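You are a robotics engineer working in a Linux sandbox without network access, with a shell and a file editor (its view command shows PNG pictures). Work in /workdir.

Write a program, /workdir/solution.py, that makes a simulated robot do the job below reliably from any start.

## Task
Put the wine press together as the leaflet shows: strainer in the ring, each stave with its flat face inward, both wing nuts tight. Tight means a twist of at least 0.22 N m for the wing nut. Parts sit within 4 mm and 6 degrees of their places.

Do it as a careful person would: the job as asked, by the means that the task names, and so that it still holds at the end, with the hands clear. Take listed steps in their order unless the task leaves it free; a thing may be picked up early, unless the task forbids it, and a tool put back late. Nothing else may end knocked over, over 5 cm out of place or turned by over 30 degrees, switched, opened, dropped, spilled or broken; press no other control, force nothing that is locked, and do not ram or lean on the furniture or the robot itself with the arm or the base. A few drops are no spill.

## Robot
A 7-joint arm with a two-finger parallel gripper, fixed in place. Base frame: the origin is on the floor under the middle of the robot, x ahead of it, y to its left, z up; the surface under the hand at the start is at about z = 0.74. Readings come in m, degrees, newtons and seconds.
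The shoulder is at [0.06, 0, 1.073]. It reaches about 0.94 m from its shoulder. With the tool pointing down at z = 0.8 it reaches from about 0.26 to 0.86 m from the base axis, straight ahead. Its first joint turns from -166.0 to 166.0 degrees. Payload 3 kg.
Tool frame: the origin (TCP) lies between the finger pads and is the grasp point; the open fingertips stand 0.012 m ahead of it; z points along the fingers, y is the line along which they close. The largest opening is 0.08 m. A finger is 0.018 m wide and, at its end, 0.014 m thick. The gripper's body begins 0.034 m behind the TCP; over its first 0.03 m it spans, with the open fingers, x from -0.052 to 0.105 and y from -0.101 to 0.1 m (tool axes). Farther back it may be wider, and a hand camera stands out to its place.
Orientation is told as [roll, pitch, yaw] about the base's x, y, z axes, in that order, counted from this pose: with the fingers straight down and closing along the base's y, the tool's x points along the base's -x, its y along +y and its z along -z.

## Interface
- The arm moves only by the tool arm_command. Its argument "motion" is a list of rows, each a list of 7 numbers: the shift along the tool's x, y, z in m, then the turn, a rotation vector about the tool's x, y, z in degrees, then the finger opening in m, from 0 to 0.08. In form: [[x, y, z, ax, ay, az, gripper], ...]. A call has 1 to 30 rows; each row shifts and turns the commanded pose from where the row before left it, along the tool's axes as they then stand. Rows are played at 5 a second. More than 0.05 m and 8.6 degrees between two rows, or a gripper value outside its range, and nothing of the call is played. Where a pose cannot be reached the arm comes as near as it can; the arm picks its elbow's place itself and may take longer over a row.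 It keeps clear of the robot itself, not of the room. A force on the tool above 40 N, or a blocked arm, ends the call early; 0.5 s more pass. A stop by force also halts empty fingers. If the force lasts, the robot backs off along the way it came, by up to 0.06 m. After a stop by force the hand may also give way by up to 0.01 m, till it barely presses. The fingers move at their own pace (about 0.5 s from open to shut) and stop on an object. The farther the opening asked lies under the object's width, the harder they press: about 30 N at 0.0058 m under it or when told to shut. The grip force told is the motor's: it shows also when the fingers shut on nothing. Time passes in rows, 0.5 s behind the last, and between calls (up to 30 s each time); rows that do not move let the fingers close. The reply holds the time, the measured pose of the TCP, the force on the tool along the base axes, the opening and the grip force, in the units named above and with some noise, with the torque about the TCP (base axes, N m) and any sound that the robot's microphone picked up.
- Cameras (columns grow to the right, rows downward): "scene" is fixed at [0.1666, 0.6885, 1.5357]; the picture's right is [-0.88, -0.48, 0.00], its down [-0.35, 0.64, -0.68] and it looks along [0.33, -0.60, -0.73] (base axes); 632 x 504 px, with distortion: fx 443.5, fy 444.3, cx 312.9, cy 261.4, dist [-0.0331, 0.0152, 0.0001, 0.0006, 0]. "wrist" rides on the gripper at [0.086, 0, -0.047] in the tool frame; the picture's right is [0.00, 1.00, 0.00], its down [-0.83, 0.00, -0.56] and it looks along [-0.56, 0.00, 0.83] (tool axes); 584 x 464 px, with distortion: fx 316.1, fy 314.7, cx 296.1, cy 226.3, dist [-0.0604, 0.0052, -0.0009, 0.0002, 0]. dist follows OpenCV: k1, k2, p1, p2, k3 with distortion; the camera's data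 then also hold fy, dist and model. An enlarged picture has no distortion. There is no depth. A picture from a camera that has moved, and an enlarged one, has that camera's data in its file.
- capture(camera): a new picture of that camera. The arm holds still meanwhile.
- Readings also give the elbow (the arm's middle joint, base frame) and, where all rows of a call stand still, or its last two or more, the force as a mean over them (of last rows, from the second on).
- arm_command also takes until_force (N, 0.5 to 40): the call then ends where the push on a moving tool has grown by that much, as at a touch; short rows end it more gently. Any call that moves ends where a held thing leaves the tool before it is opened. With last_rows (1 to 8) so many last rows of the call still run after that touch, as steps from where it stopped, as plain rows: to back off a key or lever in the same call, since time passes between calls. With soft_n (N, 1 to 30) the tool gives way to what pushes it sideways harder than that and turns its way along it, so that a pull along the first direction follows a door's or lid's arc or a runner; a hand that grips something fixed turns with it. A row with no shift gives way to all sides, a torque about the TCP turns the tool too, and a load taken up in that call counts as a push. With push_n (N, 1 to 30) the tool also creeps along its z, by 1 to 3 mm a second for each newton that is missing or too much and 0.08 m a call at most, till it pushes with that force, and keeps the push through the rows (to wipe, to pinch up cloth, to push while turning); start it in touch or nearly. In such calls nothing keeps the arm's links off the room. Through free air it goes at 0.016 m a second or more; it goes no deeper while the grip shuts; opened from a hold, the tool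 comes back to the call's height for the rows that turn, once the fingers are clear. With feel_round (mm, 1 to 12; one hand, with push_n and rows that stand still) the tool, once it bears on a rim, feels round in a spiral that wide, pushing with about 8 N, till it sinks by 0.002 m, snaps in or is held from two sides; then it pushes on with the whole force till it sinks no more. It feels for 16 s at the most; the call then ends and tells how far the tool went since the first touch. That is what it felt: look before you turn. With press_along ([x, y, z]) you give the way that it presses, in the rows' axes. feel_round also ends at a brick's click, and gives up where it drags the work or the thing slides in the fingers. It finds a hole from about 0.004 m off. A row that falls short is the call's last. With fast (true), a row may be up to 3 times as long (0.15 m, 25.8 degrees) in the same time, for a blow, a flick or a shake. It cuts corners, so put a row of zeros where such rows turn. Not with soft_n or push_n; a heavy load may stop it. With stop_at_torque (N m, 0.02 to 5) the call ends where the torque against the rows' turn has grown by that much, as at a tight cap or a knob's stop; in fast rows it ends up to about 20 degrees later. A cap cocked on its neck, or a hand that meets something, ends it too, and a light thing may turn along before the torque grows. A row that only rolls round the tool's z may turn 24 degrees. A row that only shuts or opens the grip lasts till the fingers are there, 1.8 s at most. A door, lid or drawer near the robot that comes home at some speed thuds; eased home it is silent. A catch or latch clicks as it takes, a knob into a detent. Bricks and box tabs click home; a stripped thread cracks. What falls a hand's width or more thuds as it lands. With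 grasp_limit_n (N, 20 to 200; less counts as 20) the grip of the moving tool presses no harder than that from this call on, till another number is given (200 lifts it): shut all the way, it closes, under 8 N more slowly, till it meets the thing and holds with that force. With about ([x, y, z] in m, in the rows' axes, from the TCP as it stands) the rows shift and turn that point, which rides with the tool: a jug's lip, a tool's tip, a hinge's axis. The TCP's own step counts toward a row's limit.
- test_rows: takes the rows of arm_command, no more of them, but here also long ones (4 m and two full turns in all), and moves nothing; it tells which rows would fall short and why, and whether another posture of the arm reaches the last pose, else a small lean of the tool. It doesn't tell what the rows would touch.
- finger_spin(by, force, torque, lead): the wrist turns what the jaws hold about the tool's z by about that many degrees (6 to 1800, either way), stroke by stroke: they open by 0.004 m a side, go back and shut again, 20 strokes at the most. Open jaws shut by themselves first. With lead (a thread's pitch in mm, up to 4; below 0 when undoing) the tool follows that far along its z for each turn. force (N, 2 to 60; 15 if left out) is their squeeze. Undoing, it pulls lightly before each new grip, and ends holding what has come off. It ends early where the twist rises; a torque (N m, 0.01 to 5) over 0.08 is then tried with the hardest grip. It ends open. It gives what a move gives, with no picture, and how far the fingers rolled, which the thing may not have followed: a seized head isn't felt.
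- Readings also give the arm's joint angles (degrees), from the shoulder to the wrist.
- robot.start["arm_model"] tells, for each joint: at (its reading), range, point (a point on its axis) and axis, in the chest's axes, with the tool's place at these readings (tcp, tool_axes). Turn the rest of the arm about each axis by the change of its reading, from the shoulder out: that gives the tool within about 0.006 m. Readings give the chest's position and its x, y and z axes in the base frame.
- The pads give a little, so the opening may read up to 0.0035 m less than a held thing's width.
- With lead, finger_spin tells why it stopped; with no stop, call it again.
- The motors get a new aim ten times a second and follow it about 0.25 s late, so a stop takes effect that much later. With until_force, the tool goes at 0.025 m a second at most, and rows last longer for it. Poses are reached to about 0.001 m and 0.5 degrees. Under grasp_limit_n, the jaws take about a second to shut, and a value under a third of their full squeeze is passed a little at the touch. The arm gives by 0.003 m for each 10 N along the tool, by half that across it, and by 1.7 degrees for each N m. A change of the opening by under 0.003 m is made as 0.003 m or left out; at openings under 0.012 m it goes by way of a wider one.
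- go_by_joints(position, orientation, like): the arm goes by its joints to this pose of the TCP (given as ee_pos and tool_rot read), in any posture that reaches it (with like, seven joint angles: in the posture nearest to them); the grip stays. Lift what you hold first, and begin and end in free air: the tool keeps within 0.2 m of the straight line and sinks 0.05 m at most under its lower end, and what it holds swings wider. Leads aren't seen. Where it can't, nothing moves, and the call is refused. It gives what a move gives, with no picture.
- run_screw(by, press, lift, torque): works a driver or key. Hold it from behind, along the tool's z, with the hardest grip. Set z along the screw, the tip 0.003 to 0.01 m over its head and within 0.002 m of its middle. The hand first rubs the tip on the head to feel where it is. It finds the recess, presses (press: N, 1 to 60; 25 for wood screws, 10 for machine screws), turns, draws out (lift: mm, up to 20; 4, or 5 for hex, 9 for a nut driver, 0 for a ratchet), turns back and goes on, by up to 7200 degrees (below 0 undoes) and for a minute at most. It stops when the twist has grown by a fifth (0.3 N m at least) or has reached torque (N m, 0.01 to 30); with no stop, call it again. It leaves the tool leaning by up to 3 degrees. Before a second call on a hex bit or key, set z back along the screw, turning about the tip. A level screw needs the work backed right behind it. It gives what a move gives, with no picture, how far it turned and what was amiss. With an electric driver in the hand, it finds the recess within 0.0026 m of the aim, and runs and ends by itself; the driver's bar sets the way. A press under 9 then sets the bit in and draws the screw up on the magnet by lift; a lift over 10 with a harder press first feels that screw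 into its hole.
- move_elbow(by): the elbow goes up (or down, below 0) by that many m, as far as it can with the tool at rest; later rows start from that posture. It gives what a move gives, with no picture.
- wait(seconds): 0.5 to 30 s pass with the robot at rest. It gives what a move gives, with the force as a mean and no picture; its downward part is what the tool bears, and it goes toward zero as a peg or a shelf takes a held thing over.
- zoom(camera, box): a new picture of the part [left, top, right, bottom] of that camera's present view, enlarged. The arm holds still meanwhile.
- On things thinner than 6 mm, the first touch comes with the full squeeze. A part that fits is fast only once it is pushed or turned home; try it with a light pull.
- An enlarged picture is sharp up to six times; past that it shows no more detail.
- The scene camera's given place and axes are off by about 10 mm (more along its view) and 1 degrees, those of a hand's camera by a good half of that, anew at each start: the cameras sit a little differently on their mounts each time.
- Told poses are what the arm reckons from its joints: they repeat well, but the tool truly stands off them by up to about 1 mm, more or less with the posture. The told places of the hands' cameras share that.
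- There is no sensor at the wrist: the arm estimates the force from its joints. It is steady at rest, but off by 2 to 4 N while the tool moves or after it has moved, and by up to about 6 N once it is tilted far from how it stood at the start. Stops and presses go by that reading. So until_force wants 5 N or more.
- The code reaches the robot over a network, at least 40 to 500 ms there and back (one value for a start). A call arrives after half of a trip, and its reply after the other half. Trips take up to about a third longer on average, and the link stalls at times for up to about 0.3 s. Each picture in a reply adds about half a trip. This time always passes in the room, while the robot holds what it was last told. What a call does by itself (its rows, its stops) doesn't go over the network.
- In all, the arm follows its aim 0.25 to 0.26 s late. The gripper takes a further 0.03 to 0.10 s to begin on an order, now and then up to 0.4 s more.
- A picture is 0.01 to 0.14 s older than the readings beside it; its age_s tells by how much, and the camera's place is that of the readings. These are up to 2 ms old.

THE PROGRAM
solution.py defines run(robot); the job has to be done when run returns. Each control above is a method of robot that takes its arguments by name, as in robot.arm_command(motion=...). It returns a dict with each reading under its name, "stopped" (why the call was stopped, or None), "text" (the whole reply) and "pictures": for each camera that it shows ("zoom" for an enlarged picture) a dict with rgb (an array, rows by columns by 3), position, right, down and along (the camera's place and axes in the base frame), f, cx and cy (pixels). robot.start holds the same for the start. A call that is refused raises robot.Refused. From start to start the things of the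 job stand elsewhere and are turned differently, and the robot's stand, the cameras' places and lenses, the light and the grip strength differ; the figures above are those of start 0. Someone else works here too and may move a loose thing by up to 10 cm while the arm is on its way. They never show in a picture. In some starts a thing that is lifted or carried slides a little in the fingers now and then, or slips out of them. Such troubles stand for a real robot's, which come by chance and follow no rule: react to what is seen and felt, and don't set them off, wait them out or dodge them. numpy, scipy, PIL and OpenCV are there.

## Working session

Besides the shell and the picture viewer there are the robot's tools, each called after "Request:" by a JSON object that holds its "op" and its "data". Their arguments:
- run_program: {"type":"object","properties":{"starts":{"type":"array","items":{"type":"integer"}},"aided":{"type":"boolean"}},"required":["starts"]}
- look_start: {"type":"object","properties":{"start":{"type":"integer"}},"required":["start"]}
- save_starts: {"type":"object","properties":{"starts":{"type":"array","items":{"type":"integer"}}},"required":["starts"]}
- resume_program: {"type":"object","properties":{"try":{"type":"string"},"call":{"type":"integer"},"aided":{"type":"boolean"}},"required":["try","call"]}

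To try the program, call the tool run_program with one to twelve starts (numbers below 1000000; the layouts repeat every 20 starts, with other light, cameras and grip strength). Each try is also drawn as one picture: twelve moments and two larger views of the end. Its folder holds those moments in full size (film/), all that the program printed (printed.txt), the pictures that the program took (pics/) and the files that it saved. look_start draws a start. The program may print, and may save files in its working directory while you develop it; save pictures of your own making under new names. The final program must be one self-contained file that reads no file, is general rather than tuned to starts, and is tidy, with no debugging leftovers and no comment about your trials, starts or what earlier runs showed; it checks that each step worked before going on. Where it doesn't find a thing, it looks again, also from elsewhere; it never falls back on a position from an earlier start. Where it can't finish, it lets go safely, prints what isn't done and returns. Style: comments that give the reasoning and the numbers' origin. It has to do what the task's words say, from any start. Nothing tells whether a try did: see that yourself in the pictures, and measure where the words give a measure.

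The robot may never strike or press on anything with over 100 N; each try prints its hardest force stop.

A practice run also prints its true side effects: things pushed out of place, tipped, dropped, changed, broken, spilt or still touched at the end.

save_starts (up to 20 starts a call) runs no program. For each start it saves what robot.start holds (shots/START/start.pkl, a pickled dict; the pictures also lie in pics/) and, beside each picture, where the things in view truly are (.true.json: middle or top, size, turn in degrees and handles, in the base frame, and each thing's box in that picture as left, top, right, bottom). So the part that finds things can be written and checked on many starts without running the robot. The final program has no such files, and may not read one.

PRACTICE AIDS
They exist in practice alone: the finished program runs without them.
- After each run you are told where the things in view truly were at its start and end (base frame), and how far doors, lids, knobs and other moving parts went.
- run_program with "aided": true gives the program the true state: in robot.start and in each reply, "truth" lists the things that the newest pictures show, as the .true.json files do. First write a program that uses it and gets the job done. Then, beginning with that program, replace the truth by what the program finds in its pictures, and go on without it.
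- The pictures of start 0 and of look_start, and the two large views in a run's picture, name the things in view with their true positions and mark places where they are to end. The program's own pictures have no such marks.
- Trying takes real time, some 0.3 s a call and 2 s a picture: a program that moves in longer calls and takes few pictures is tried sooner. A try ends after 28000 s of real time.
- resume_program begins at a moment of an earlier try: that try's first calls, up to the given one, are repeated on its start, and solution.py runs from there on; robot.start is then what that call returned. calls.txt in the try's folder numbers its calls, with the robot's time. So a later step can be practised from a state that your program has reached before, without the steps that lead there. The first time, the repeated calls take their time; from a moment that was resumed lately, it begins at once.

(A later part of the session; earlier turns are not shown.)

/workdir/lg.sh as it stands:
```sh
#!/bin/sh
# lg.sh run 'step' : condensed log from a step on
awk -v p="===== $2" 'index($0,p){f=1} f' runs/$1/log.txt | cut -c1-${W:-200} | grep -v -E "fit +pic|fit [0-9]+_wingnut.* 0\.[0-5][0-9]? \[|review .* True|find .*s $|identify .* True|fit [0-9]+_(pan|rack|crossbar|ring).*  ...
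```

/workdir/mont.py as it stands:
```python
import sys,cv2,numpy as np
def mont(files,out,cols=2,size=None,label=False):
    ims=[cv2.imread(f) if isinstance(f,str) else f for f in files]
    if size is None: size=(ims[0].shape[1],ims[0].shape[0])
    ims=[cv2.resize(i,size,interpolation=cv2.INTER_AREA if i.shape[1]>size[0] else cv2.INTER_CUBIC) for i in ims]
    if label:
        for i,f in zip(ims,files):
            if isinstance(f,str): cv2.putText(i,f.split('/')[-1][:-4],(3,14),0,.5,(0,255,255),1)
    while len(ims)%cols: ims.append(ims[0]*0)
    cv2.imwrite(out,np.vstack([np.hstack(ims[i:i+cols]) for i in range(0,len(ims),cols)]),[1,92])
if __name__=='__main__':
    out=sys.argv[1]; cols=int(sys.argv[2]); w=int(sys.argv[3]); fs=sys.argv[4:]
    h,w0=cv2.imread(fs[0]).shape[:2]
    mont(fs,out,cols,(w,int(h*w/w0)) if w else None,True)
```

```bash
cd /workdir; awk '$1<330' runs/037_start21/log.txt | cut -c1-170 | grep -v "identify" | awk '!/ fit / || $6>0.3' | head -90
```

```text
   0.0 ===== finding the parts 0
   0.0   choose 0.5s cost 0 open 0.080 [[0.58, 0.23, -0.14, 34.0]]
   4.2   choose 0.1s cost 0 open 0.080 [[0.58, 0.23, -0.14, 34.0]]
   8.1   choose 0.2s cost 0 open 0.080 [[0.58, 0.23, -0.14, 34.0]]
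  11.9   choose 0.2s cost 0 open 0.080 [[0.62, 0.22, -0.02, 5.0]]
  16.6 survey  127s 
  16.6   choose 9.7s cost 0 open 0.080 [[0.59, 0.2, -0.12, 34.0]]
  41.7   fit 000_ring pic 5  0.32 [ 1.5  0.3 -5. ][-0.   0.3 -3.6] [[0.1315 0.5388 0.735 ] yaw -3.6 lean 0.3]
  41.7   fit 001_ring pic 5  0.33 [ 1.3  0.  -5.2][ 0.3  0.2 -1.7] [[0.1313 0.5385 0.7348] yaw 8.3 lean 0.4]
  41.7   fit 002_ring pic 5  0.35 [ 1.3  0.2 -5.9][-0.1  0.4 -0.4] [[0.1313 0.5387 0.7341] yaw -10.4 lean 0.4]
  41.7   fit 003_ring pic 5  0.31 [ 1.4  0.2 -5.2][ 0.1  0.3 -3.4] [[0.1314 0.5386 0.7348] yaw -3.4 lean 0.3]
  41.7   fit 004_ring pic 5  0.32 [ 1.4  0.2 -4.9][0.1 0.1 4.7] [[0.1315 0.5386 0.7351] yaw 14.7 lean 0.1]
  41.7   fit 005_ring pic 5  0.35 [ 1.2  0.3 -5.7][-0.   0.4 -0.4] [[0.1313 0.5387 0.7343] yaw -10.4 lean 0.4]
  41.7   choose 0.5s cost 0 open 0.080 [[0.59, 0.23, -0.14, 34.0]]
  45.5   choose 0.2s cost 0 open 0.080 [[0.59, 0.2, -0.12, 34.0]]
  48.7   fit 006_ring pic 7  0.34 [ 4.4  0.4 -6. ][-0.   0.4 -3.6] [[0.1315 0.5388 0.734 ] yaw -3.6 lean 0.4]
  48.7   fit 007_ring pic 7  0.34 [ 4.4  0.3 -5.8][0.1 0.2 4.6] [[0.1315 0.5387 0.7342] yaw 14.6 lean 0.2]
  48.7   fit 008_ring pic 7  0.36 [ 4.3  0.4 -6.2][-0.2  0.4 -0.4] [[0.1314 0.5388 0.7338] yaw -10.4 lean 0.4]
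  48.7   fit 009_ring pic 7  0.32 [ 1.3  0.3 -5.9][ 0.1  0.4 -4. ] [[0.1314 0.5387 0.7341] yaw -4.0 lean 0.4]
  48.7   fit 010_ring pic 7  0.35 [ 1.4  0.3 -6.1][ 0.   0.4 -0.2] [[0.1315 0.5388 0.7339] yaw 9.8 lean 0.4]
  48.7   fit 011_ring pic 7  0.34 [ 1.1  0.4 -6. ][-0.  -0.1  0.2] [[0.1312 0.5388 0.734 ] yaw -9.8 lean 0.1]
  48.7   choose 0.6s cost 0 open 0.080 [[0.77, 148.23, -17.9, -28.91]]
  56.3   choose 0.4s cost 0 open 0.080 [[0.84, 148.39, -17.82, -28.96]]
  60.1   choose 0.4s cost 8 open 0.080 [[0.55, 0.24, -0.08, 19.0]]
  66.8   choose 2.7s cost 0 open 0.080 [[0.58, 0.2, -0.12, 34.0]]
  69.9   fit 018_ring pic 11  0.35 [ 6.   2.4 -6.4][-0.1  0.4 -3.3] [[0.1313 0.5389 0.7336] yaw -3.3 lean 0.4]
  69.9   fit 019_ring pic 11  0.31 [8.5 3.5 6.3][ 0.1 -0.2  3.8] [[0.1338 0.54   0.7463] yaw 13.8 lean 0.2]
  69.9   fit 020_ring pic 11  0.35 [ 6.   2.4 -6. ][-0.   0.4  1.7] [[0.1313 0.5389 0.734 ] yaw -8.3 lean 0.4]
  69.9   fit 021_ring pic 11  0.35 [-0.  -0.6 -6.2][-0.1  0.3 -3.3] [[0.1313 0.5389 0.7338] yaw -3.3 lean 0.3]
  69.9   fit 022_ring pic 11  0.35 [-0.1 -0.5 -6.5][-0.1  0.5 -0.4] [[0.1312 0.539  0.7335] yaw 9.6 lean 0.5]
  69.9   fit 023_ring pic 11  0.34 [-0.1 -0.5 -6.2][-0.   0.5  1.7] [[0.1312 0.539  0.7338] yaw -8.3 lean 0.5]
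  69.9   choose 0.7s cost 0 open 0.080 [[0.76, 148.21, -17.91, -28.9]]
  77.7   choose 0.3s cost 0 open 0.080 [[0.8, 148.31, -17.86, -28.93]]
  80.7   choose 0.4s cost 0 open 0.080 [[0.58, 0.23, -0.14, 34.0]]
  87.0   choose 0.2s cost 0 open 0.080 [[0.59, 0.2, -0.12, 34.0]]
  90.3   fit 030_ring pic 15  0.32 [ 1.1  0.1 -5. ][ 0.1  0.3 -3.4] [[0.1311 0.5386 0.735 ] yaw -3.4 lean 0.3]
  90.3   fit 031_ring pic 15  0.31 [ 1.2  0.2 -5.1][0.2 0.2 4.7] [[0.1312 0.5386 0.7349] yaw 14.7 lean 0.3]
  90.3   fit 032_ring pic 15  0.31 [ 0.9  0.2 -5.7][0.  0.4 1.7] [[0.1309 0.5386 0.7343] yaw -8.3 lean 0.4]
  90.3   fit 034_ring pic 15  0.34 [ 1.2  0.1 -5.3][ 0.2  0.4 -0.4] [[0.1312 0.5385 0.7347] yaw 9.6 lean 0.4]
  90.3   fit 035_ring pic 15  0.33 [ 0.9  0.3 -5.9][-0.   0.3 -0.4] [[0.131  0.5388 0.7341] yaw -10.4 lean 0.3]
  90.3   choose 0.5s cost 0 open 0.080 [[0.58, 0.23, -0.14, 34.0]]
  94.6   choose 0.2s cost 0 open 0.080 [[0.59, 0.19, -0.12, 34.0]]
  98.4   fit 036_ring pic 17  0.36 [15.  -4.8 -1.2][ 0.  0. -2.] [[0.1304 0.5389 0.7388] yaw -2.0 lean 0.1]
  98.4   fit 037_ring pic 17  0.36 [15.  -4.8 -1.1][-0.   0.2  4.3] [[0.1303 0.5389 0.7389] yaw 14.3 lean 0.2]
  98.4   fit 039_ring pic 17  0.38 [ 1.6  0.8 -7.5][-0.1 -0.  -3.7] [[0.132  0.5385 0.7325] yaw -3.7 lean 0.1]
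  98.4   fit 040_ring pic 17  0.39 [ 1.7  0.8 -7.6][-0.2  0.  -1.5] [[0.1321 0.5385 0.7324] yaw 8.5 lean 0.2]
  98.4   fit 041_ring pic 17  0.39 [ 1.7  0.7 -7.7][-0.1  0.4 -0.4] [[0.1321 0.5384 0.7323] yaw -10.4 lean 0.4]
  98.4   choose 0.5s cost 8 open 0.080 [[0.76, 179.85, -0.13, -49.0]]
 107.4   choose 0.3s cost 0 open 0.080 [[0.77, 179.85, -0.09, -34.0]]
 110.5   choose 0.4s cost 8 open 0.080 [[0.55, 0.24, -0.08, 19.0]]
 118.6   choose 0.2s cost 0 open 0.080 [[0.78, 148.25, -17.89, -28.91]]
 126.2   choose 0.3s cost 0 open 0.080 [[0.81, 148.33, -17.85, -28.94]]
 129.3   choose 0.4s cost 0 open 0.080 [[0.58, 0.23, -0.14, 34.0]]
 137.4 !! find the ring is nowhere to be seen
 137.4 !! find the ring is nowhere to be seen
 137.4 !! calibrate the ring is nowhere to be seen
 139.4 recover  1s 
 139.4 ===== finding the parts 1
 139.4   choose 0.2s cost 0 open 0.080 [[0.58, 28.01, -15.97, 30.02]]
 144.4   fit 058_ring pic 24  0.31 [ 0.7 -1.2 -5.4][0.  0.3 4.8] [[0.1307 0.5373 0.7346] yaw 14.8 lean 0.3]
 144.4   choose 0.5s cost 0 open 0.080 [[0.59, 0.23, -0.14, 34.0]]
 148.2   choose 0.2s cost 0 open 0.080 [[0.58, 28.01, -15.97, 30.02]]
 151.3   fit 061_ring pic 26  0.32 [ 3.7 -1.2 -5.8][0.1 0.2 4.7] [[0.1308 0.5372 0.7342] yaw 14.7 lean 0.2]
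 151.3   fit 062_ring pic 26  0.33 [ 3.7 -1.1 -6.2][-0.1  0.4  1.8] [[0.1308 0.5374 0.7338] yaw -8.2 lean 0.4]
 151.3   fit 063_ring pic 26  0.31 [ 0.8 -1.  -6. ][-0.   0.2 -3.3] [[0.1309 0.5374 0.734 ] yaw -3.3 lean 0.2]
 151.3   fit 064_ring pic 26  0.31 [ 0.8 -1.2 -6. ][0.1 0.2 4.7] [[0.1309 0.5373 0.734 ] yaw 14.7 lean 0.2]
 151.3   fit 065_ring pic 26  0.34 [ 0.7 -1.  -6.1][-0.1  0.3  1.8] [[0.1308 0.5374 0.7339] yaw -8.2 lean 0.3]
 151.3   choose 0.4s cost 0 open 0.080 [[0.77, 148.23, -17.9, -28.91]]
 157.8   choose 0.3s cost 0 open 0.080 [[0.84, 148.39, -17.82, -28.96]]
 161.4   choose 0.3s cost 8 open 0.080 [[0.55, 0.24, -0.08, 19.0]]
 168.0   choose 0.2s cost 0 open 0.080 [[0.58, 28.0, -15.96, 30.02]]
 171.3   fit 072_ring pic 30  0.35 [ 5.7  1.3 -6.3][-0.2  0.2 -3.3] [[0.131  0.5378 0.7337] yaw -3.3 lean 0.3]
 171.3   fit 073_ring pic 30  0.35 [ 5.6  1.1 -6.7][ 0.1  0.5 -1.3] [[0.1309 0.5376 0.7333] yaw 8.7 lean 0.5]
 171.3   fit 074_ring pic 30  0.35 [ 5.6  1.  -6.4][-0.2  0.3  1.7] [[0.1309 0.5375 0.7336] yaw -8.3 lean 0.4]
 171.3   fit 075_ring pic 30  0.33 [-0.3  1.2 -6.2][-0.2  0.3 -3.3] [[0.131  0.5376 0.7338] yaw -3.3 lean 0.4]
 171.3   fit 076_ring pic 30  0.32 [-0.3  0.9 -6.2][0.1 0.3 4.9] [[0.131  0.5374 0.7338] yaw 14.9 lean 0.3]
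 171.3   fit 077_ring pic 30  0.35 [-0.4  1.  -6.4][-0.3  0.3 -0.4] [[0.1309 0.5375 0.7336] yaw -10.4 lean 0.4]
 171.3   choose 0.4s cost 0 open 0.080 [[0.76, 148.21, -17.91, -28.9]]
 177.8   choose 0.3s cost 0 open 0.080 [[0.8, 148.31, -17.86, -28.93]]
 180.8   choose 0.3s cost 0 open 0.080 [[0.58, 0.23, -0.14, 34.0]]
 187.2   choose 0.2s cost 0 open 0.080 [[0.58, 28.01, -15.97, 30.02]]
 190.3   fit 089_ring pic 34  0.32 [ 0.6 -1.1 -5.3][-0.1  0.3  1.7] [[0.1307 0.5374 0.7347] yaw -8.3 lean 0.3]
 190.3   choose 0.4s cost 0 open 0.080 [[0.58, 0.23, -0.14, 34.0]]
 194.7   choose 0.2s cost 0 open 0.080 [[0.59, 28.02, -15.97, 30.01]]
 198.5   fit 090_ring pic 36  0.31 [10.7 -4.7 -3.4][-0.   0.  -4.4] [[0.1261 0.539  0.7366] yaw -4.4 lean 0.0]
 198.5   fit 093_ring pic 36  0.37 [ 1.1 -0.9 -7.2][-0.1 -0.2 -3.7] [[0.1315 0.5368 0.7328] yaw -3.7 lean 0.2]
 198.5   fit 094_ring pic 36  0.35 [ 1.1 -0.8 -7. ][-0.3 -0.1  5.1] [[0.1315 0.5369 0.733 ] yaw 15.1 lean 0.3]
 198.5   fit 095_ring pic 36  0.39 [ 1.2 -0.9 -7.3][-0.3  0.4 -0.4] [[0.1316 0.5368 0.7327] yaw -10.4 lean 0.4]
 198.5   choose 0.6s cost 8 open 0.080 [[0.76, 179.85, -0.13, -49.0]]
 210.7   UNTWIST [ 0.2 -0.1  0.4][ 0.1 -0.2 -0.2] [34.2, 3.1, 17.9, 121.3, -1.0, 55.9, -179.4] | p [0.3994 0.4328 1.0291] pol [180.   0.   0.] F [1.4, 0.2, -2.0] T [0.22,
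```

```bash
cd /workdir; P=runs/037_start21/pics;  python3 mont.py v/a.jpg 4 400 $(ls $P | grep png | sort -n | awk -F_ -v p=$P '{print p"/"$0}' | head -16)
```

```text
(no output)
```

View /workdir/v/a.jpg

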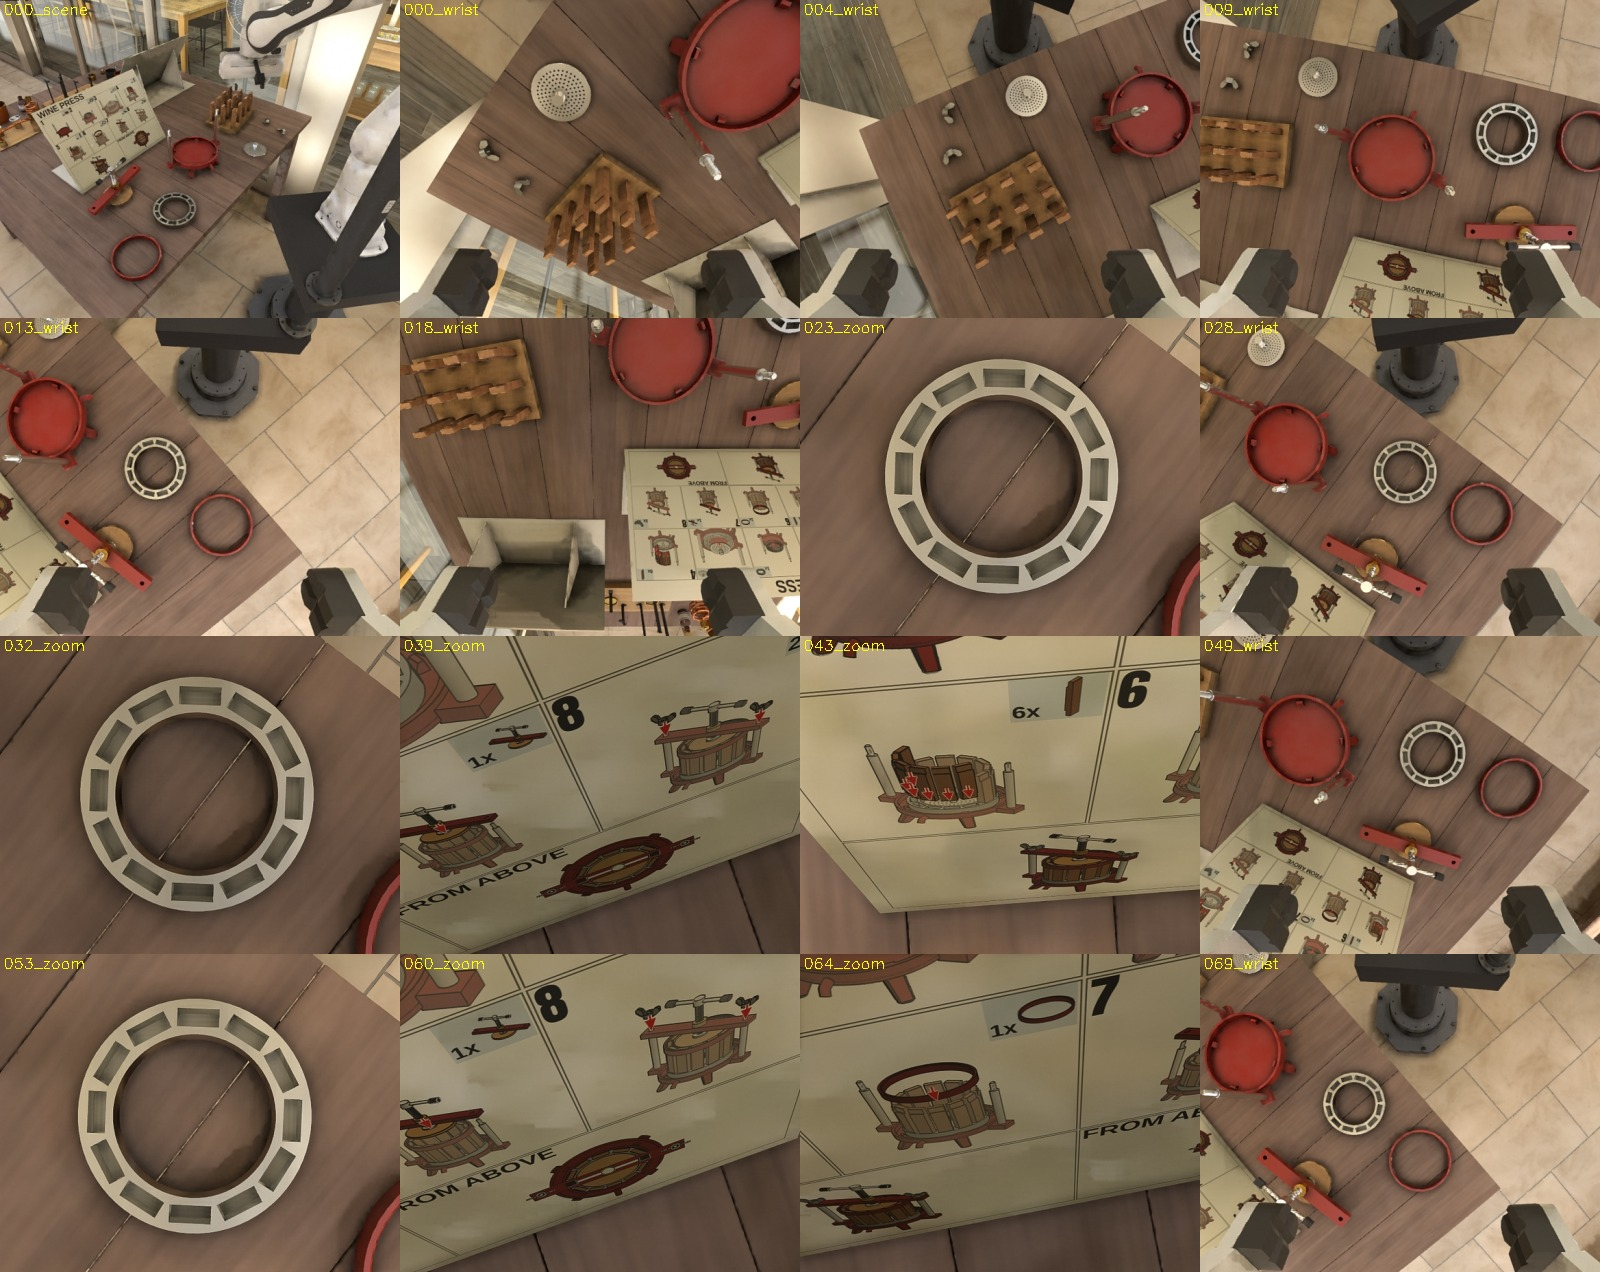

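```bash
cd /workdir; awk '$1>250 && $1<345' runs/037_start21/log.txt | cut -c1-170 | grep -v "identify.*False" | awk '!/ fit / || $6>0.4' | grep -v choose | head -40; R=runs/037_start21; python3 mont.py v/a.jpg 3 584 $R/000_ring.jpg $R/001_ring.jpg $R/002_ring.jpg; awk '$1<75' runs/037_start22/log.txt | cut -c1-170 | grep -v choose | head -60
```

```text
 251.8   fit 110_ring pic 43  1.0 [ 0.6  0.5 18.6][-0.1  1.   0.7] [[0.1306 0.539  0.7586] yaw -9.3 lean 1.0]
 251.8 identify ring 4s True
 251.8 identify ring 4s True
 251.8 identify ring 4s True
 251.8 find ring 4s 
 251.8 find ring 4s 
 258.5   fit 114_ring pic 44  1.0 [-8.4  0.7 -3.4][0.7 0.4 0.7] [[0.1222 0.5397 0.7552] yaw -8.7 lean 0.8]
 258.5   fit 115_ring pic 44  0.71 [-8.5  0.7 -3.4][ 0.8  0.3 -4.8] [[0.1221 0.5397 0.7552] yaw -4.2 lean 0.8]
 258.5   fit 116_ring pic 44  0.64 [-8.5  0.7 -3.4][0.6 0.5 1.2] [[0.1221 0.5397 0.7552] yaw -18.1 lean 0.8]
 258.5   fit 117_ring pic 44  1.0 [-11.6  -2.2  15.2][0.7 0.4 0.7] [[0.1222 0.5397 0.7552] yaw -8.7 lean 0.8]
 258.5   fit 118_ring pic 44  0.43 [-5.2 -4.5  5.8][-0.9 -1.6 -7.8] [[0.1286 0.5375 0.7458] yaw -7.1 lean 1.8]
 265.1   fit 120_ring pic 45  1.0 [ 0.1 -1.4  0.2][-0.1  0.9  0.1] [[0.1307 0.5376 0.7588] yaw -9.3 lean 0.9]
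 265.1   fit 121_ring pic 45  0.73 [ 0.1 -1.4  0.4][ 0.   0.5 -6.1] [[0.1307 0.5376 0.759 ] yaw -5.4 lean 0.5]
 265.1   fit 122_ring pic 45  0.72 [ 0.1 -1.4  0.4][-0.1  0.5  5.3] [[0.1307 0.5376 0.759 ] yaw -14.0 lean 0.5]
 265.1   fit 123_ring pic 45  0.43 [-0.   0.2 -6.8][-0.   0.3  1.1] [[0.1308 0.5392 0.7332] yaw -8.2 lean 0.3]
 265.1   fit 124_ring pic 45  0.43 [-0.1  0.2 -6.6][ 0.   0.  -4.2] [[0.1307 0.5392 0.7334] yaw -3.6 lean 0.0]
 265.1   fit 125_ring pic 45  0.46 [-0.   0.2 -6.7][-0.1 -0.1 -1.1] [[0.1308 0.5392 0.7333] yaw -20.4 lean 0.1]
 270.1   fit 126_ring pic 46  1.0 [  2.1 -13.8  -4. ][-0.3  0.6  0.7] [[0.1327 0.5252 0.7546] yaw -8.6 lean 0.7]
 270.1   fit 127_ring pic 46  0.69 [  2.2 -13.8  -4. ][-0.2  0.6 -3.9] [[0.1328 0.5251 0.7547] yaw -3.2 lean 0.7]
 270.1   fit 128_ring pic 46  0.66 [  2.1 -13.8  -4.1][-0.4  0.5  1.8] [[0.1328 0.5252 0.7546] yaw -17.5 lean 0.7]
 270.1   fit 129_ring pic 46  0.44 [ 5.2 -3.8  4. ][2.1 0.9 1.1] [[0.1331 0.5352 0.744 ] yaw -8.2 lean 2.3]
 276.1   fit 132_ring pic 47  1.0 [11.9 -4.3 -1.9][-0.7 -0.2  0.6] [[0.1425 0.5347 0.7568] yaw -8.7 lean 0.7]
 276.1   fit 133_ring pic 47  0.69 [12.  -4.3 -1.8][-0.7 -0.1 -4.6] [[0.1426 0.5347 0.7569] yaw -4.0 lean 0.7]
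 276.1   fit 134_ring pic 47  1.0 [11.9 -4.4 -1.9][-0.7 -0.3 10.6] [[0.1425 0.5346 0.7568] yaw -8.8 lean 0.7]
 281.1   fit 138_ring pic 48  1.0 [ 5.8  7.6 -2.4][ 0.3 -0.7  0.6] [[0.1364 0.5466 0.7562] yaw -8.8 lean 0.7]
 281.1   fit 139_ring pic 48  0.71 [ 5.8  7.6 -2.4][ 0.1 -0.7 -3.6] [[0.1364 0.5466 0.7562] yaw -2.9 lean 0.7]
 281.1   fit 140_ring pic 48  0.63 [ 5.9  7.6 -2.4][ 0.3 -0.6  0.7] [[0.1365 0.5465 0.7562] yaw -18.6 lean 0.7]
 281.1 calibrate  28s 
 287.0   fit 144_pan pic 49  0.94 [ 4.  -1.7 -0.3][0.  0.  1.4] [[0.3713 0.449  0.7407] yaw -58.1 lean 0.0]
 287.0   fit 145_pan pic 49  0.94 [ 0.1  1.4 -0.3][0.  0.  1.4] [[0.3713 0.449  0.7407] yaw -58.1 lean 0.0]
 287.0 identify pan 4s True
 287.0 identify pan 4s True
 287.0 identify pan 4s True
 287.0 find pan 4s 
 287.0 find pan 4s 
 290.9   fit 146_crossbar pic 50  0.89 [ 2.2 -2.1 -0.1][0.  0.  1.7] [[0.2252 0.7253 0.7409] yaw 146.2 lean 0.0]
 290.9   fit 147_crossbar pic 50  0.9 [-0.8  0.9 -0.1][0.  0.  1.7] [[0.2252 0.7253 0.7409] yaw 146.2 lean 0.0]
 290.9 identify crossbar 3s True
 290.9 identify crossbar 3s True
 290.9 identify crossbar 3s True
   0.0 ===== finding the parts 0
  17.1 survey  124s 
  42.5   fit 000_ring pic 5  0.28 [1.5 4.2 2.4][-0.3 -0.3 -2. ] [[0.1585 0.4234 0.7424] yaw -2.0 lean 0.4]
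  42.5   fit 001_ring pic 5  0.29 [1.3 4.  2.5][-0.3  0.   3.2] [[0.1583 0.4233 0.7425] yaw 13.2 lean 0.3]
  42.5   fit 002_ring pic 5  0.32 [1.8 4.3 2.4][-0.3 -0.1 -1.4] [[0.1588 0.4236 0.7424] yaw -11.4 lean 0.4]
  42.5   fit 003_ring pic 5  0.73 [ 0.3 -2.3 14.5][-0.1  0.3 -5.5] [[0.1573 0.4259 0.7545] yaw -5.5 lean 0.3]
  42.5   fit 004_ring pic 5  0.62 [ 0.2 -2.4 14.5][-0.   0.3  1.3] [[0.1573 0.4259 0.7545] yaw 11.3 lean 0.3]
  42.5   fit 005_ring pic 5  0.33 [ 1.5 -4.8  2.4][-0.4 -0.2 -1.1] [[0.1585 0.4235 0.7424] yaw -11.1 lean 0.4]
  42.5 identify ring 15s True
  42.5 identify ring 15s True
  42.5 identify ring 15s True
  42.5 find ring 15s 
  42.5 find ring 15s 
  49.3   fit 006_ring pic 6  0.72 [-6.5  9.4 -6.1][0.7 0.7 0.7] [[0.1508 0.4354 0.7483] yaw -4.8 lean 1.0]
  49.3   fit 007_ring pic 6  0.64 [-6.3  9.5 -6.2][0.9 0.6 0.1] [[0.151  0.4354 0.7483] yaw 4.6 lean 1.0]
  49.3   fit 008_ring pic 6  0.71 [-6.4  9.5 -6.1][0.6 0.8 2.4] [[0.1509 0.4354 0.7483] yaw -13.1 lean 1.0]
  49.3   fit 009_ring pic 6  1.0 [-9.4  0.5  8.2][ 0.7  0.7 -3.1] [[0.151  0.4354 0.7482] yaw -8.5 lean 1.0]
  49.3   fit 010_ring pic 6  0.65 [-9.4  0.5  8.2][ 0.8  0.5 -2.7] [[0.151  0.4354 0.7482] yaw 1.8 lean 1.0]
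  49.3   fit 011_ring pic 6  0.91 [-9.4  0.7  8.3][0.7 0.8 6.4] [[0.151  0.4357 0.7483] yaw -9.0 lean 1.0]
  56.2   fit 012_ring pic 7  1.0 [0.5 2.5 0.8][-0.4  0.5 -3.7] [[0.1578 0.4284 0.7553] yaw -9.2 lean 0.6]
  56.2   fit 013_ring pic 7  0.62 [0.5 2.6 1.1][-0.1  0.4 -1.7] [[0.1578 0.4285 0.7556] yaw 2.8 lean 0.4]
  56.2   fit 014_ring pic 7  1.0 [0.5 2.5 0.8][-0.5  0.5  6.3] [[0.1578 0.4284 0.7553] yaw -9.2 lean 0.6]
  56.2   fit 015_ring pic 7  0.85 [ 0.4  2.6 15.4][-0.3  0.4 -2.6] [[0.1578 0.4285 0.7554] yaw -8.1 lean 0.5]
  56.2   fit 016_ring pic 7  0.62 [ 0.4  2.6 15.5][-0.2  0.4 -1.7] [[0.1578 0.4285 0.7555] yaw 2.9 lean 0.5]
  56.2   fit 017_ring pic 7  0.71 [ 0.4  2.5 15.4][-0.4  0.4  1.5] [[0.1578 0.4285 0.7554] yaw -14.0 lean 0.5]
  61.3   fit 018_ring pic 8  1.0 [ 2.  -8.3 -4.1][-0.8  0.6 -3.2] [[0.1593 0.4176 0.7504] yaw -8.7 lean 1.0]
  61.3   fit 019_ring pic 8  0.64 [ 2.  -8.4 -3.9][-0.6  0.7  0.8] [[0.1593 0.4175 0.7505] yaw 5.3 lean 1.0]
  61.3   fit 020_ring pic 8  0.69 [ 2.1 -8.4 -3.9][-0.8  0.4  2. ] [[0.1594 0.4175 0.7505] yaw -13.5 lean 0.9]
  61.3   fit 021_ring pic 8  1.0 [ 1.9 -5.3 10.3][-0.8  0.6 -3.2] [[0.1593 0.4177 0.7503] yaw -8.7 lean 1.0]
  61.3   fit 022_ring pic 8  0.66 [ 2.  -5.4 10.5][-0.6  0.7 -0.7] [[0.1594 0.4176 0.7505] yaw 3.8 lean 0.9]
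  61.3   fit 023_ring pic 8  1.0 [ 1.9 -5.3 10.3][-0.8  0.5  6.8] [[0.1593 0.4177 0.7503] yaw -8.7 lean 1.0]
  66.0   fit 024_ring pic 9  0.19 [ 2.   1.2 -5.7][-0.3 -0.3 -0.5] [[0.1593 0.4272 0.7487] yaw -6.0 lean 0.5]
  66.0   fit 025_ring pic 9  0.2 [ 1.1 -1.  -5.7][-0.1  0.1  1.2] [[0.1584 0.4249 0.7488] yaw 5.8 lean 0.1]
  66.0   fit 026_ring pic 9  0.18 [ 1.3 -3.7 -5.2][-0.1 -0.4 -2.4] [[0.1586 0.4223 0.7492] yaw -17.9 lean 0.4]
  66.0   fit 027_ring pic 9  1.0 [ 8.3 -0.8  9.4][-0.8 -0.6 -3.1] [[0.1747 0.4221 0.7494] yaw -8.6 lean 1.0]
  66.0   fit 028_ring pic 9  0.68 [ 8.4 -0.8  9.6][-0.9 -0.5 -7.2] [[0.1748 0.4221 0.7496] yaw -2.7 lean 1.0]
  66.0   fit 029_ring pic 9  1.0 [ 8.3 -0.8  9.4][-0.7 -0.7  6.8] [[0.1747 0.4221 0.7494] yaw -8.6 lean 1.0]
  70.9   fit 030_ring pic 10  0.16 [ 2.4  2.5 -5.9][0.9 0.1 1.7] [[0.1597 0.4284 0.7486] yaw -3.8 lean 0.9]
  70.9   fit 031_ring pic 10  0.16 [ 4.3  0.3 -5.5][0.1 0.3 1.6] [[0.1616 0.4262 0.749 ] yaw 6.1 lean 0.3]
  70.9   fit 032_ring pic 10  0.18 [ 0.4  3.9 -6.7][-0.1  0.1  4.1] [[0.1577 0.4298 0.7478] yaw -11.4 lean 0.2]
  70.9   fit 033_ring pic 10  1.0 [2.4 7.4 9.6][ 0.5 -0.8 -3.1] [[0.1718 0.4393 0.7496] yaw -8.6 lean 1.0]
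  70.9   fit 034_ring pic 10  0.63 [2.4 7.4 9.7][ 0.4 -0.9 -1.6] [[0.1718 0.4394 0.7497] yaw 2.9 lean 1.0]
  70.9   fit 035_ring pic 10  1.0 [2.4 7.4 9.6][ 0.6 -0.8  6.9] [[0.1718 0.4393 0.7496] yaw -8.6 lean 1.0]
  70.9 !! calibrate the ring was not to be seen from enough sides
  73.5 recover  1s 
  73.5 ===== finding the parts 1
```

View /workdir/v/a.jpg

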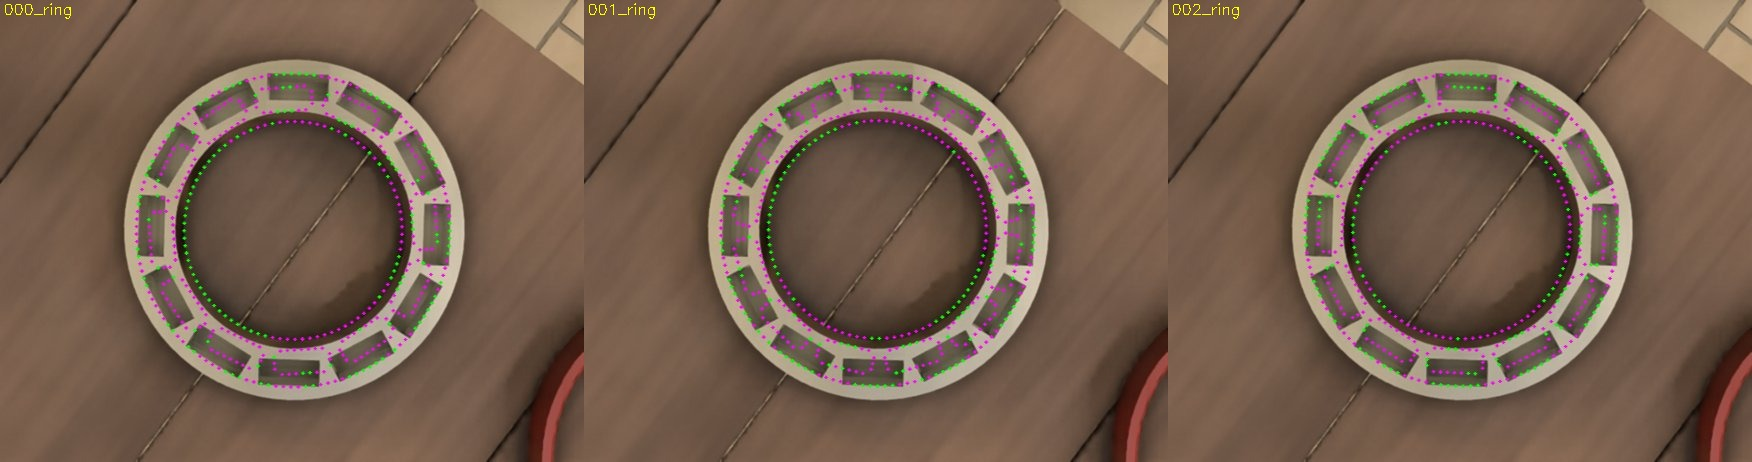

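```bash
cd /workdir/dev; cat > t51.py <<'E'
import pickle,glob,numpy as np
np.set_printoptions(precision=1,suppress=True,linewidth=200)
seen={}
for d in sorted(glob.glob('/workdir/runs/0[23]*')):
    try: F=pickle.load(open(d+'/fits.pkl','rb'))
    except Exception: continue
    if F and np.any(F[-1][4]): seen[int(d.split('start')[1])]=np.array(F[-1][4])*[1e3,1e3,1e3,1,1,1]
for k in sorted(seen): print(k,seen[k])
A=np.array(list(seen.values())); print(A.mean(0),A.std(0))
E
python3 t51.py
```

```text
0 [ 2.7  5.1 -4.4  0.6 -0.1 -0.2]
1 [-0.8  0.9  0.7  0.4 -0.1  0.3]
2 [-2.1 -4.1 -1.7  0.2 -0.3 -0.4]
3 [-1.   3.   4.6  0.1 -0.6  0.3]
4 [-0.1  6.7 -2.2  0.4 -0.1 -0.3]
5 [ 4.8 -7.1 -8.7  0.1  0.1 -0.2]
6 [-4.3 -1.4  3.5 -0.3  0.6  0.1]
7 [ 3.4 -0.1 -8.5  0.2 -0.3  0.1]
8 [-4.4 -0.9 -5.8  0.2 -0.  -0.4]
9 [-5.3 -2.1  3.5 -0.  -0.1 -0.2]
10 [ 0.7 -2.7  6.5 -0.2 -0.5  0.5]
11 [-0.8 -1.1  0.5  0.4 -0.1 -0.6]
12 [-1.2 -7.3  7.5  0.  -0.2 -0.4]
13 [-3.5  6.6 14.6 -0.8 -0.5 -0.2]
14 [ 2.8 -0.5  4.5  0.7  0.  -0.3]
15 [-0.8 -0.7  2.9  0.1  0.4  0.3]
16 [-1.9  3.2 -5.3 -0.1 -0.1 -0.5]
17 [ 0.1 -3.2  4.5 -0.2 -0.1  0.2]
18 [  5.2   2.  -13.5   0.2   0.5   0.3]
19 [-2.3  0.7 -5.8 -0.2  0.4 -0.1]
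20 [ 1.2  1.  -5.9 -0.3  0.5 -0.2]
21 [ 2.6 -1.8 17.9 -0.2 -1.   0. ]
22 [-2.   1.3 13.9 -0.7 -0.7 -0.4]
23 [-1.5 -3.6 10.8 -0.3 -0.1 -0.1]
24 [-1.8 -0.5  1.7  0.  -0.1  0.8]
25 [3.5 1.1 2.3 0.1 0.  0.1]
26 [-5.6 -2.2 -4.6 -0.5  0.1  0.3]
27 [-5.5 -0.4  2.3 -0.1 -0.4 -0.1]
32 [-5.  -7.7  0.6  0.1 -0.4  0.2]
38 [ 2.3 -5.1 -2.   0.   0.   0.4]
[-0.7 -0.7  1.1  0.  -0.1 -0. ] [3.1 3.6 7.1 0.3 0.4 0.3]
```

```bash
cd /workdir; W=190 ./lg.sh 037_start38 "strainer 0" | awk '/===== stave 1 /{exit} {print}' | awk '!/ fit / || $6>0.5 || $7>0.5' | head -80
```

```text
 160.0 ===== strainer 0
 160.0   choose 1.3s cost 0 open 0.035 [[0.74, 35.7, -7.0, 9.75], [0.53, 27.17, -5.37, 10.74]]
 165.1   fit 076_strainer pic 26  0.95 [-1.7  0.6 -1.1][0. 0. 0.] [[0.4905 0.6021 0.7393] yaw 0.0 lean 0.0]
 172.7   fit 077_strainer pic 27  0.9 [ 0.4 -0.1  0.3][0. 0. 0.] [[0.4909 0.6021 0.7396] yaw 0.0 lean 0.0]
 177.7   grip 0.0 25.9 | p [0.4906 0.6017 0.7666] pol [35. -7. 10.] F [-1.3, -1.5, 0.7] T [-0.07, -0.06, 0.26] w 0.0176 
 178.9 take strainer 13s 
 178.9   choose 0.5s cost 0 open 0.024 [[0.53, 26.9, -5.31, 10.54]]
 183.3   fit 078_strainer pic 28 HELD 0.93 [-0.2 -0.7  0.3][ 0.4 -0.1  0. ] [[0.3827 0.4183 0.9519] yaw -10.2 lean 0.1]
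 183.3 bring  7s 
 190.6   feel False left [-0.4 -0.6 -0.5] | p [0.3831 0.4196 0.8395] pol [27. -5. 11.] F [-1.8, -0.7, -0.3] T [-0.09, -0.18, 0.11] w 0.0176 
 191.6   fit 080_strainer pic 31 HELD 0.73 [ 0.4 -0.2 -0.1][ 1.9 -0.   0. ] [[0.3829 0.4189 0.8127] yaw -10.2 lean 1.9]
 191.6   fit 081_strainer pic 31 HELD 0.71 [ 0.4 -0.2 -0.1][ 1.9 -0.   0. ] [[0.3829 0.4189 0.8127] yaw -10.2 lean 1.9]
 191.6   fit 082_strainer pic 31 HELD 0.71 [ 1.   2.8 11.8][ 4.2 -0.3  0.1] [[0.3829 0.4194 0.8128] yaw -10.1 lean 4.1]
 191.6   fit 083_strainer pic 31 HELD 0.8 [ 1.4  5.3 -0.6][10.  0. -0.] [[0.3831 0.4199 0.8126] yaw -10.2 lean 0.5]
 191.6   fit 084_strainer pic 31 HELD 0.64 [-0.2 -5.   1.1][-7.  -1.7  0.7] [[0.3831 0.4187 0.8142] yaw -9.7 lean 3.3]
 191.6   fit 085_strainer pic 31 HELD 0.72 [ 1.8  9.2 -1.6][19.6 -0.5 -0.1] [[0.3827 0.4193 0.813 ] yaw -10.2 lean 0.4]
 191.6   fit 086_strainer pic 31 HELD 0.69 [-1.1 -9.  -0.2][-15.6  -0.5   0.4] [[0.3831 0.4191 0.8141] yaw -10.0 lean 4.4]
 197.2   feel True left [ -0.    0.7 -15.2] | p [0.3828 0.4194 0.8257] pol [27. -6. 13.] F [-1.3, -5.2, 0.5] T [-0.2, 0.12, 0.19] w 0.0176 stopped in row 2: the force on the tool changed by
 198.8   STOP 6 {'until_force': 10} | p [0.3832 0.4184 0.8211] pol [27. -6. 13.] F [-1.2, -4.9, 1.1] T [0.12, -0.05, -0.08] w 0.0176 stopped in row 5: the force on the tool changed by
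 199.9   STOP 4 {'until_force': 10} | p [0.3831 0.4184 0.8211] pol [27. -6. 13.] F [-1.6, -5.9, 2.6] T [-0.06, 0.16, -0.11] w 0.0176 stopped in row 3: the force on the tool changed by
 199.9   feel True left [ -0.3   1.7 -10.6] | p [0.3831 0.4184 0.8211] pol [27. -6. 13.] F [-1.6, -5.9, 2.6] T [-0.06, 0.16, -0.11] w 0.0176 stopped in row 3: the force on the tool changed b
 200.9   fit 088_strainer pic 33 HELD 0.41 [2.  2.7 3.5][ 2.1 -1.9  0.5] [[0.3852 0.4196 0.7978] yaw -9.8 lean 2.7]
 200.9   fit 089_strainer pic 33 HELD 0.95 [0.8 6.  0.9][13.8  0.1 -0. ] [[0.384  0.4229 0.7952] yaw -10.3 lean 13.7]
 204.3   feel True left [ 1.4 -0.9 -1.2] | p [0.3817 0.4212 0.8402] pol [ 26. -13.  23.] F [-3.4, -2.4, -2.1] T [-0.07, -0.37, 0.25] w 0.0176 stopped in row 1: the force on the tool changed 
 204.3 !! set_in the strainer met something on its way down
 206.6 recover  4s 
 206.6 ===== strainer 1
 206.6   choose 0.5s cost 0 open 0.024 [[0.53, 26.83, -12.55, 24.86]]
 209.6   fit 090_strainer pic 34 HELD 0.93 [0.3 0.1 0.7][-0.2 -0.1  0. ] [[0.3855 0.422  0.954 ] yaw -10.1 lean 2.2]
 209.6 bring  6s 
 216.4   feel True left [ -0.8   0.1 -13.8] | p [0.3839 0.4206 0.852 ] pol [ 27. -13.  25.] F [-2.6, -1.8, -0.3] T [-0.02, -0.23, 0.04] w 0.0176 stopped in row 2: the force on the tool chang
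 216.4 !! set_in the strainer met something on its way down
 219.0 recover  3s 
 219.0   choose 0.5s cost 0 open 0.024 [[0.51, 11.64, -5.64, 27.1]]
 223.1   fit 093_strainer pic 37 HELD 0.91 [-0.1 -0.4 -0.3][-0. -0.  0.] [[0.1658 0.4984 0.9514] yaw 0.1 lean 0.3]
 223.1 bring  6s 
 231.7   feel False left [-0.  -0.5  0.1] | p [0.166  0.5014 0.7731] pol [12. -6. 27.] F [-1.5, -1.6, -0.8] T [0.01, -0.07, 0.25] w 0.0176 
 232.8   fit 094_strainer pic 39 HELD 0.95 [ 0.2 -0.1 -0.1][ 0.  -0.2  0.1] [[0.1664 0.4991 0.7475] yaw 0.2 lean 0.3]
 235.1   feel False left [-0.2 -0.7 -1.4] | p [0.1661 0.5017 0.7657] pol [12. -6. 27.] F [-2.0, -3.0, 3.0] T [-0.01, -0.34, 0.17] w 0.0176 
 236.1 set_in  17s 
 238.1   grip 0.03 0.0 | p [0.166  0.5019 0.7648] pol [12. -5. 27.] F [-1.9, -1.7, 0.3] T [-0.04, -0.26, 0.38] w 0.0296 
 239.4 let_go  2s 
 239.4   choose 0.1s cost 0 open 0.030 [[0.55, 27.71, -15.81, 30.1]]
 242.9   fit 095_strainer pic 40  0.93 [-0.7  0.7 -0.1][ 0. -0. -0.] [[0.1656 0.5003 0.7398] yaw 0.1 lean 0.1]
 242.9   fit 096_strainer pic 40  0.94 [-0.7  0.7 -0.6][0. 0. 0.] [[0.1656 0.5003 0.7398] yaw 0.0 lean 0.0]
 242.9 set_down strainer 22s 
 242.9 ===== strainer 2
 242.9   choose 0.8s cost 0 open 0.035 [[0.51, -18.08, -0.0, -0.0], [0.53, -62.29, 0.11, 0.06]]
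 248.3   fit 097_strainer pic 42  0.92 [ 0.4 -0.4  0.5][0. 0. 0.] [[0.166  0.4999 0.7404] yaw 0.0 lean 0.0]
 255.7   fit 098_strainer pic 43  0.04 [-2.8  4.8  0.3][0. 0. 0.] [[0.1632 0.5047 0.7406] yaw 0.0 lean 0.0]
 255.7 !! take the strainer is no longer where it was
 258.4 recover  2s 
 258.4 ===== strainer 3
 258.4   choose 0.7s cost 0 open 0.035 [[0.51, -48.02, -0.0, -0.0], [0.53, -62.29, 0.11, 0.06]]
 262.1   fit 100_strainer pic 45  0.04 [ 2.4 -0.5  0.1][0. 0. 0.] [[0.1684 0.4993 0.7404] yaw 0.0 lean 0.0]
 262.1   choose 0.2s cost 0 open 0.035 [[0.53, -55.93, 28.16, 19.05]]
 266.1   fit 101_strainer pic 46  0.06 [-4.1  6.5  0. ][0. 0. 0.] [[0.1619 0.5064 0.7404] yaw 0.0 lean 0.0]
 266.1 identify strainer 2s False
 266.1 identify strainer 2s False
 266.1 identify strainer 2s False
 266.1   choose 0.2s cost 0 open 0.035 [[0.55, -0.01, 0.01, 34.0]]
 269.9   choose 0.2s cost 0 open 0.035 [[0.54, 27.67, -15.79, 30.11]]
 273.2   fit 102_strainer pic 48  0.92 [ 0.5 -1.6 -0.8][0. 0. 0.] [[0.2534 0.4636 0.7397] yaw 0.0 lean 0.0]
 273.2   fit 103_strainer pic 48  0.91 [ 0.5  1.3 -0.8][0. 0. 0.] [[0.2534 0.4636 0.7397] yaw 0.0 lean 0.0]
 273.2   choose 0.9s cost 0 open 0.035 [[0.5, -67.35, -0.0, -0.0], [0.53, -62.29, 0.11, 0.06]]
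 279.8   fit 105_strainer pic 50  0.91 [ 0.3 -0.5  0.3][0. 0. 0.] [[0.2537 0.463  0.74  ] yaw 0.0 lean 0.0]
 287.3   fit 106_strainer pic 51  0.94 [-0.4 -0.2  0.1][0. 0. 0.] [[0.2533 0.4628 0.7401] yaw 0.0 lean 0.0]
 292.3   grip 0.0 26.1 | p [0.2534 0.4629 0.7672] pol [-67.   0.   0.] F [-0.6, -0.9, 0.2] T [0.06, 0.21, 0.09] w 0.0176 
 293.7 take strainer 27s 
 293.7   choose 0.5s cost 0 open 0.024 [[0.53, -32.28, 0.32, 0.4]]
 298.0   fit 107_strainer pic 52 HELD 0.99 [ 0.3 -0.1 -0.4][ 0.1 -0.2 -0. ] [[0.3837 0.4192 0.951 ] yaw 20.5 lean 0.3]
 298.0 bring  7s 
 305.6   feel False left [ 0.5 -0.4  0.1] | p [0.3826 0.4192 0.8396] pol [-32.   0.   1.] F [-1.4, 0.1, -0.8] T [-0.16, -0.24, -0.14] w 0.0176 
 306.6   fit 111_strainer pic 55 HELD 0.9 [ 0.1 -0.1  0.6][-0.  -0.1  0. ] [[0.3826 0.4189 0.8129] yaw 20.6 lean 0.3]
 311.5   feel False left [ 0.1 -0.1 -1.7] | p [0.383  0.4188 0.8121] pol [-32.   0.   1.] F [-1.7, 1.3, 1.8] T [0.03, -0.13, 0.25] w 0.0176 
 312.5   fit 113_strainer pic 57 HELD 0.94 [ 0.7  0.3 -0.3][-0.  -0.4  0. ] [[0.3838 0.4184 0.7848] yaw 20.6 lean 0.3]
 312.5 set_in  23s 
 314.8   grip 0.025 0.0 | p [0.3831 0.4185 0.81  ] pol [-32.   1.   1.] F [-1.8, -0.2, 0.3] T [-0.1, -0.07, 0.21] w 0.0244 
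 316.1 let_go  2s 
 318.1   fit 114_strainer pic 58  0.93 [ 0.8  0.  -0.9][ 0.  -0.2  0. ] [[0.384  0.4184 0.7847] yaw 20.1 lean 0.1]
```

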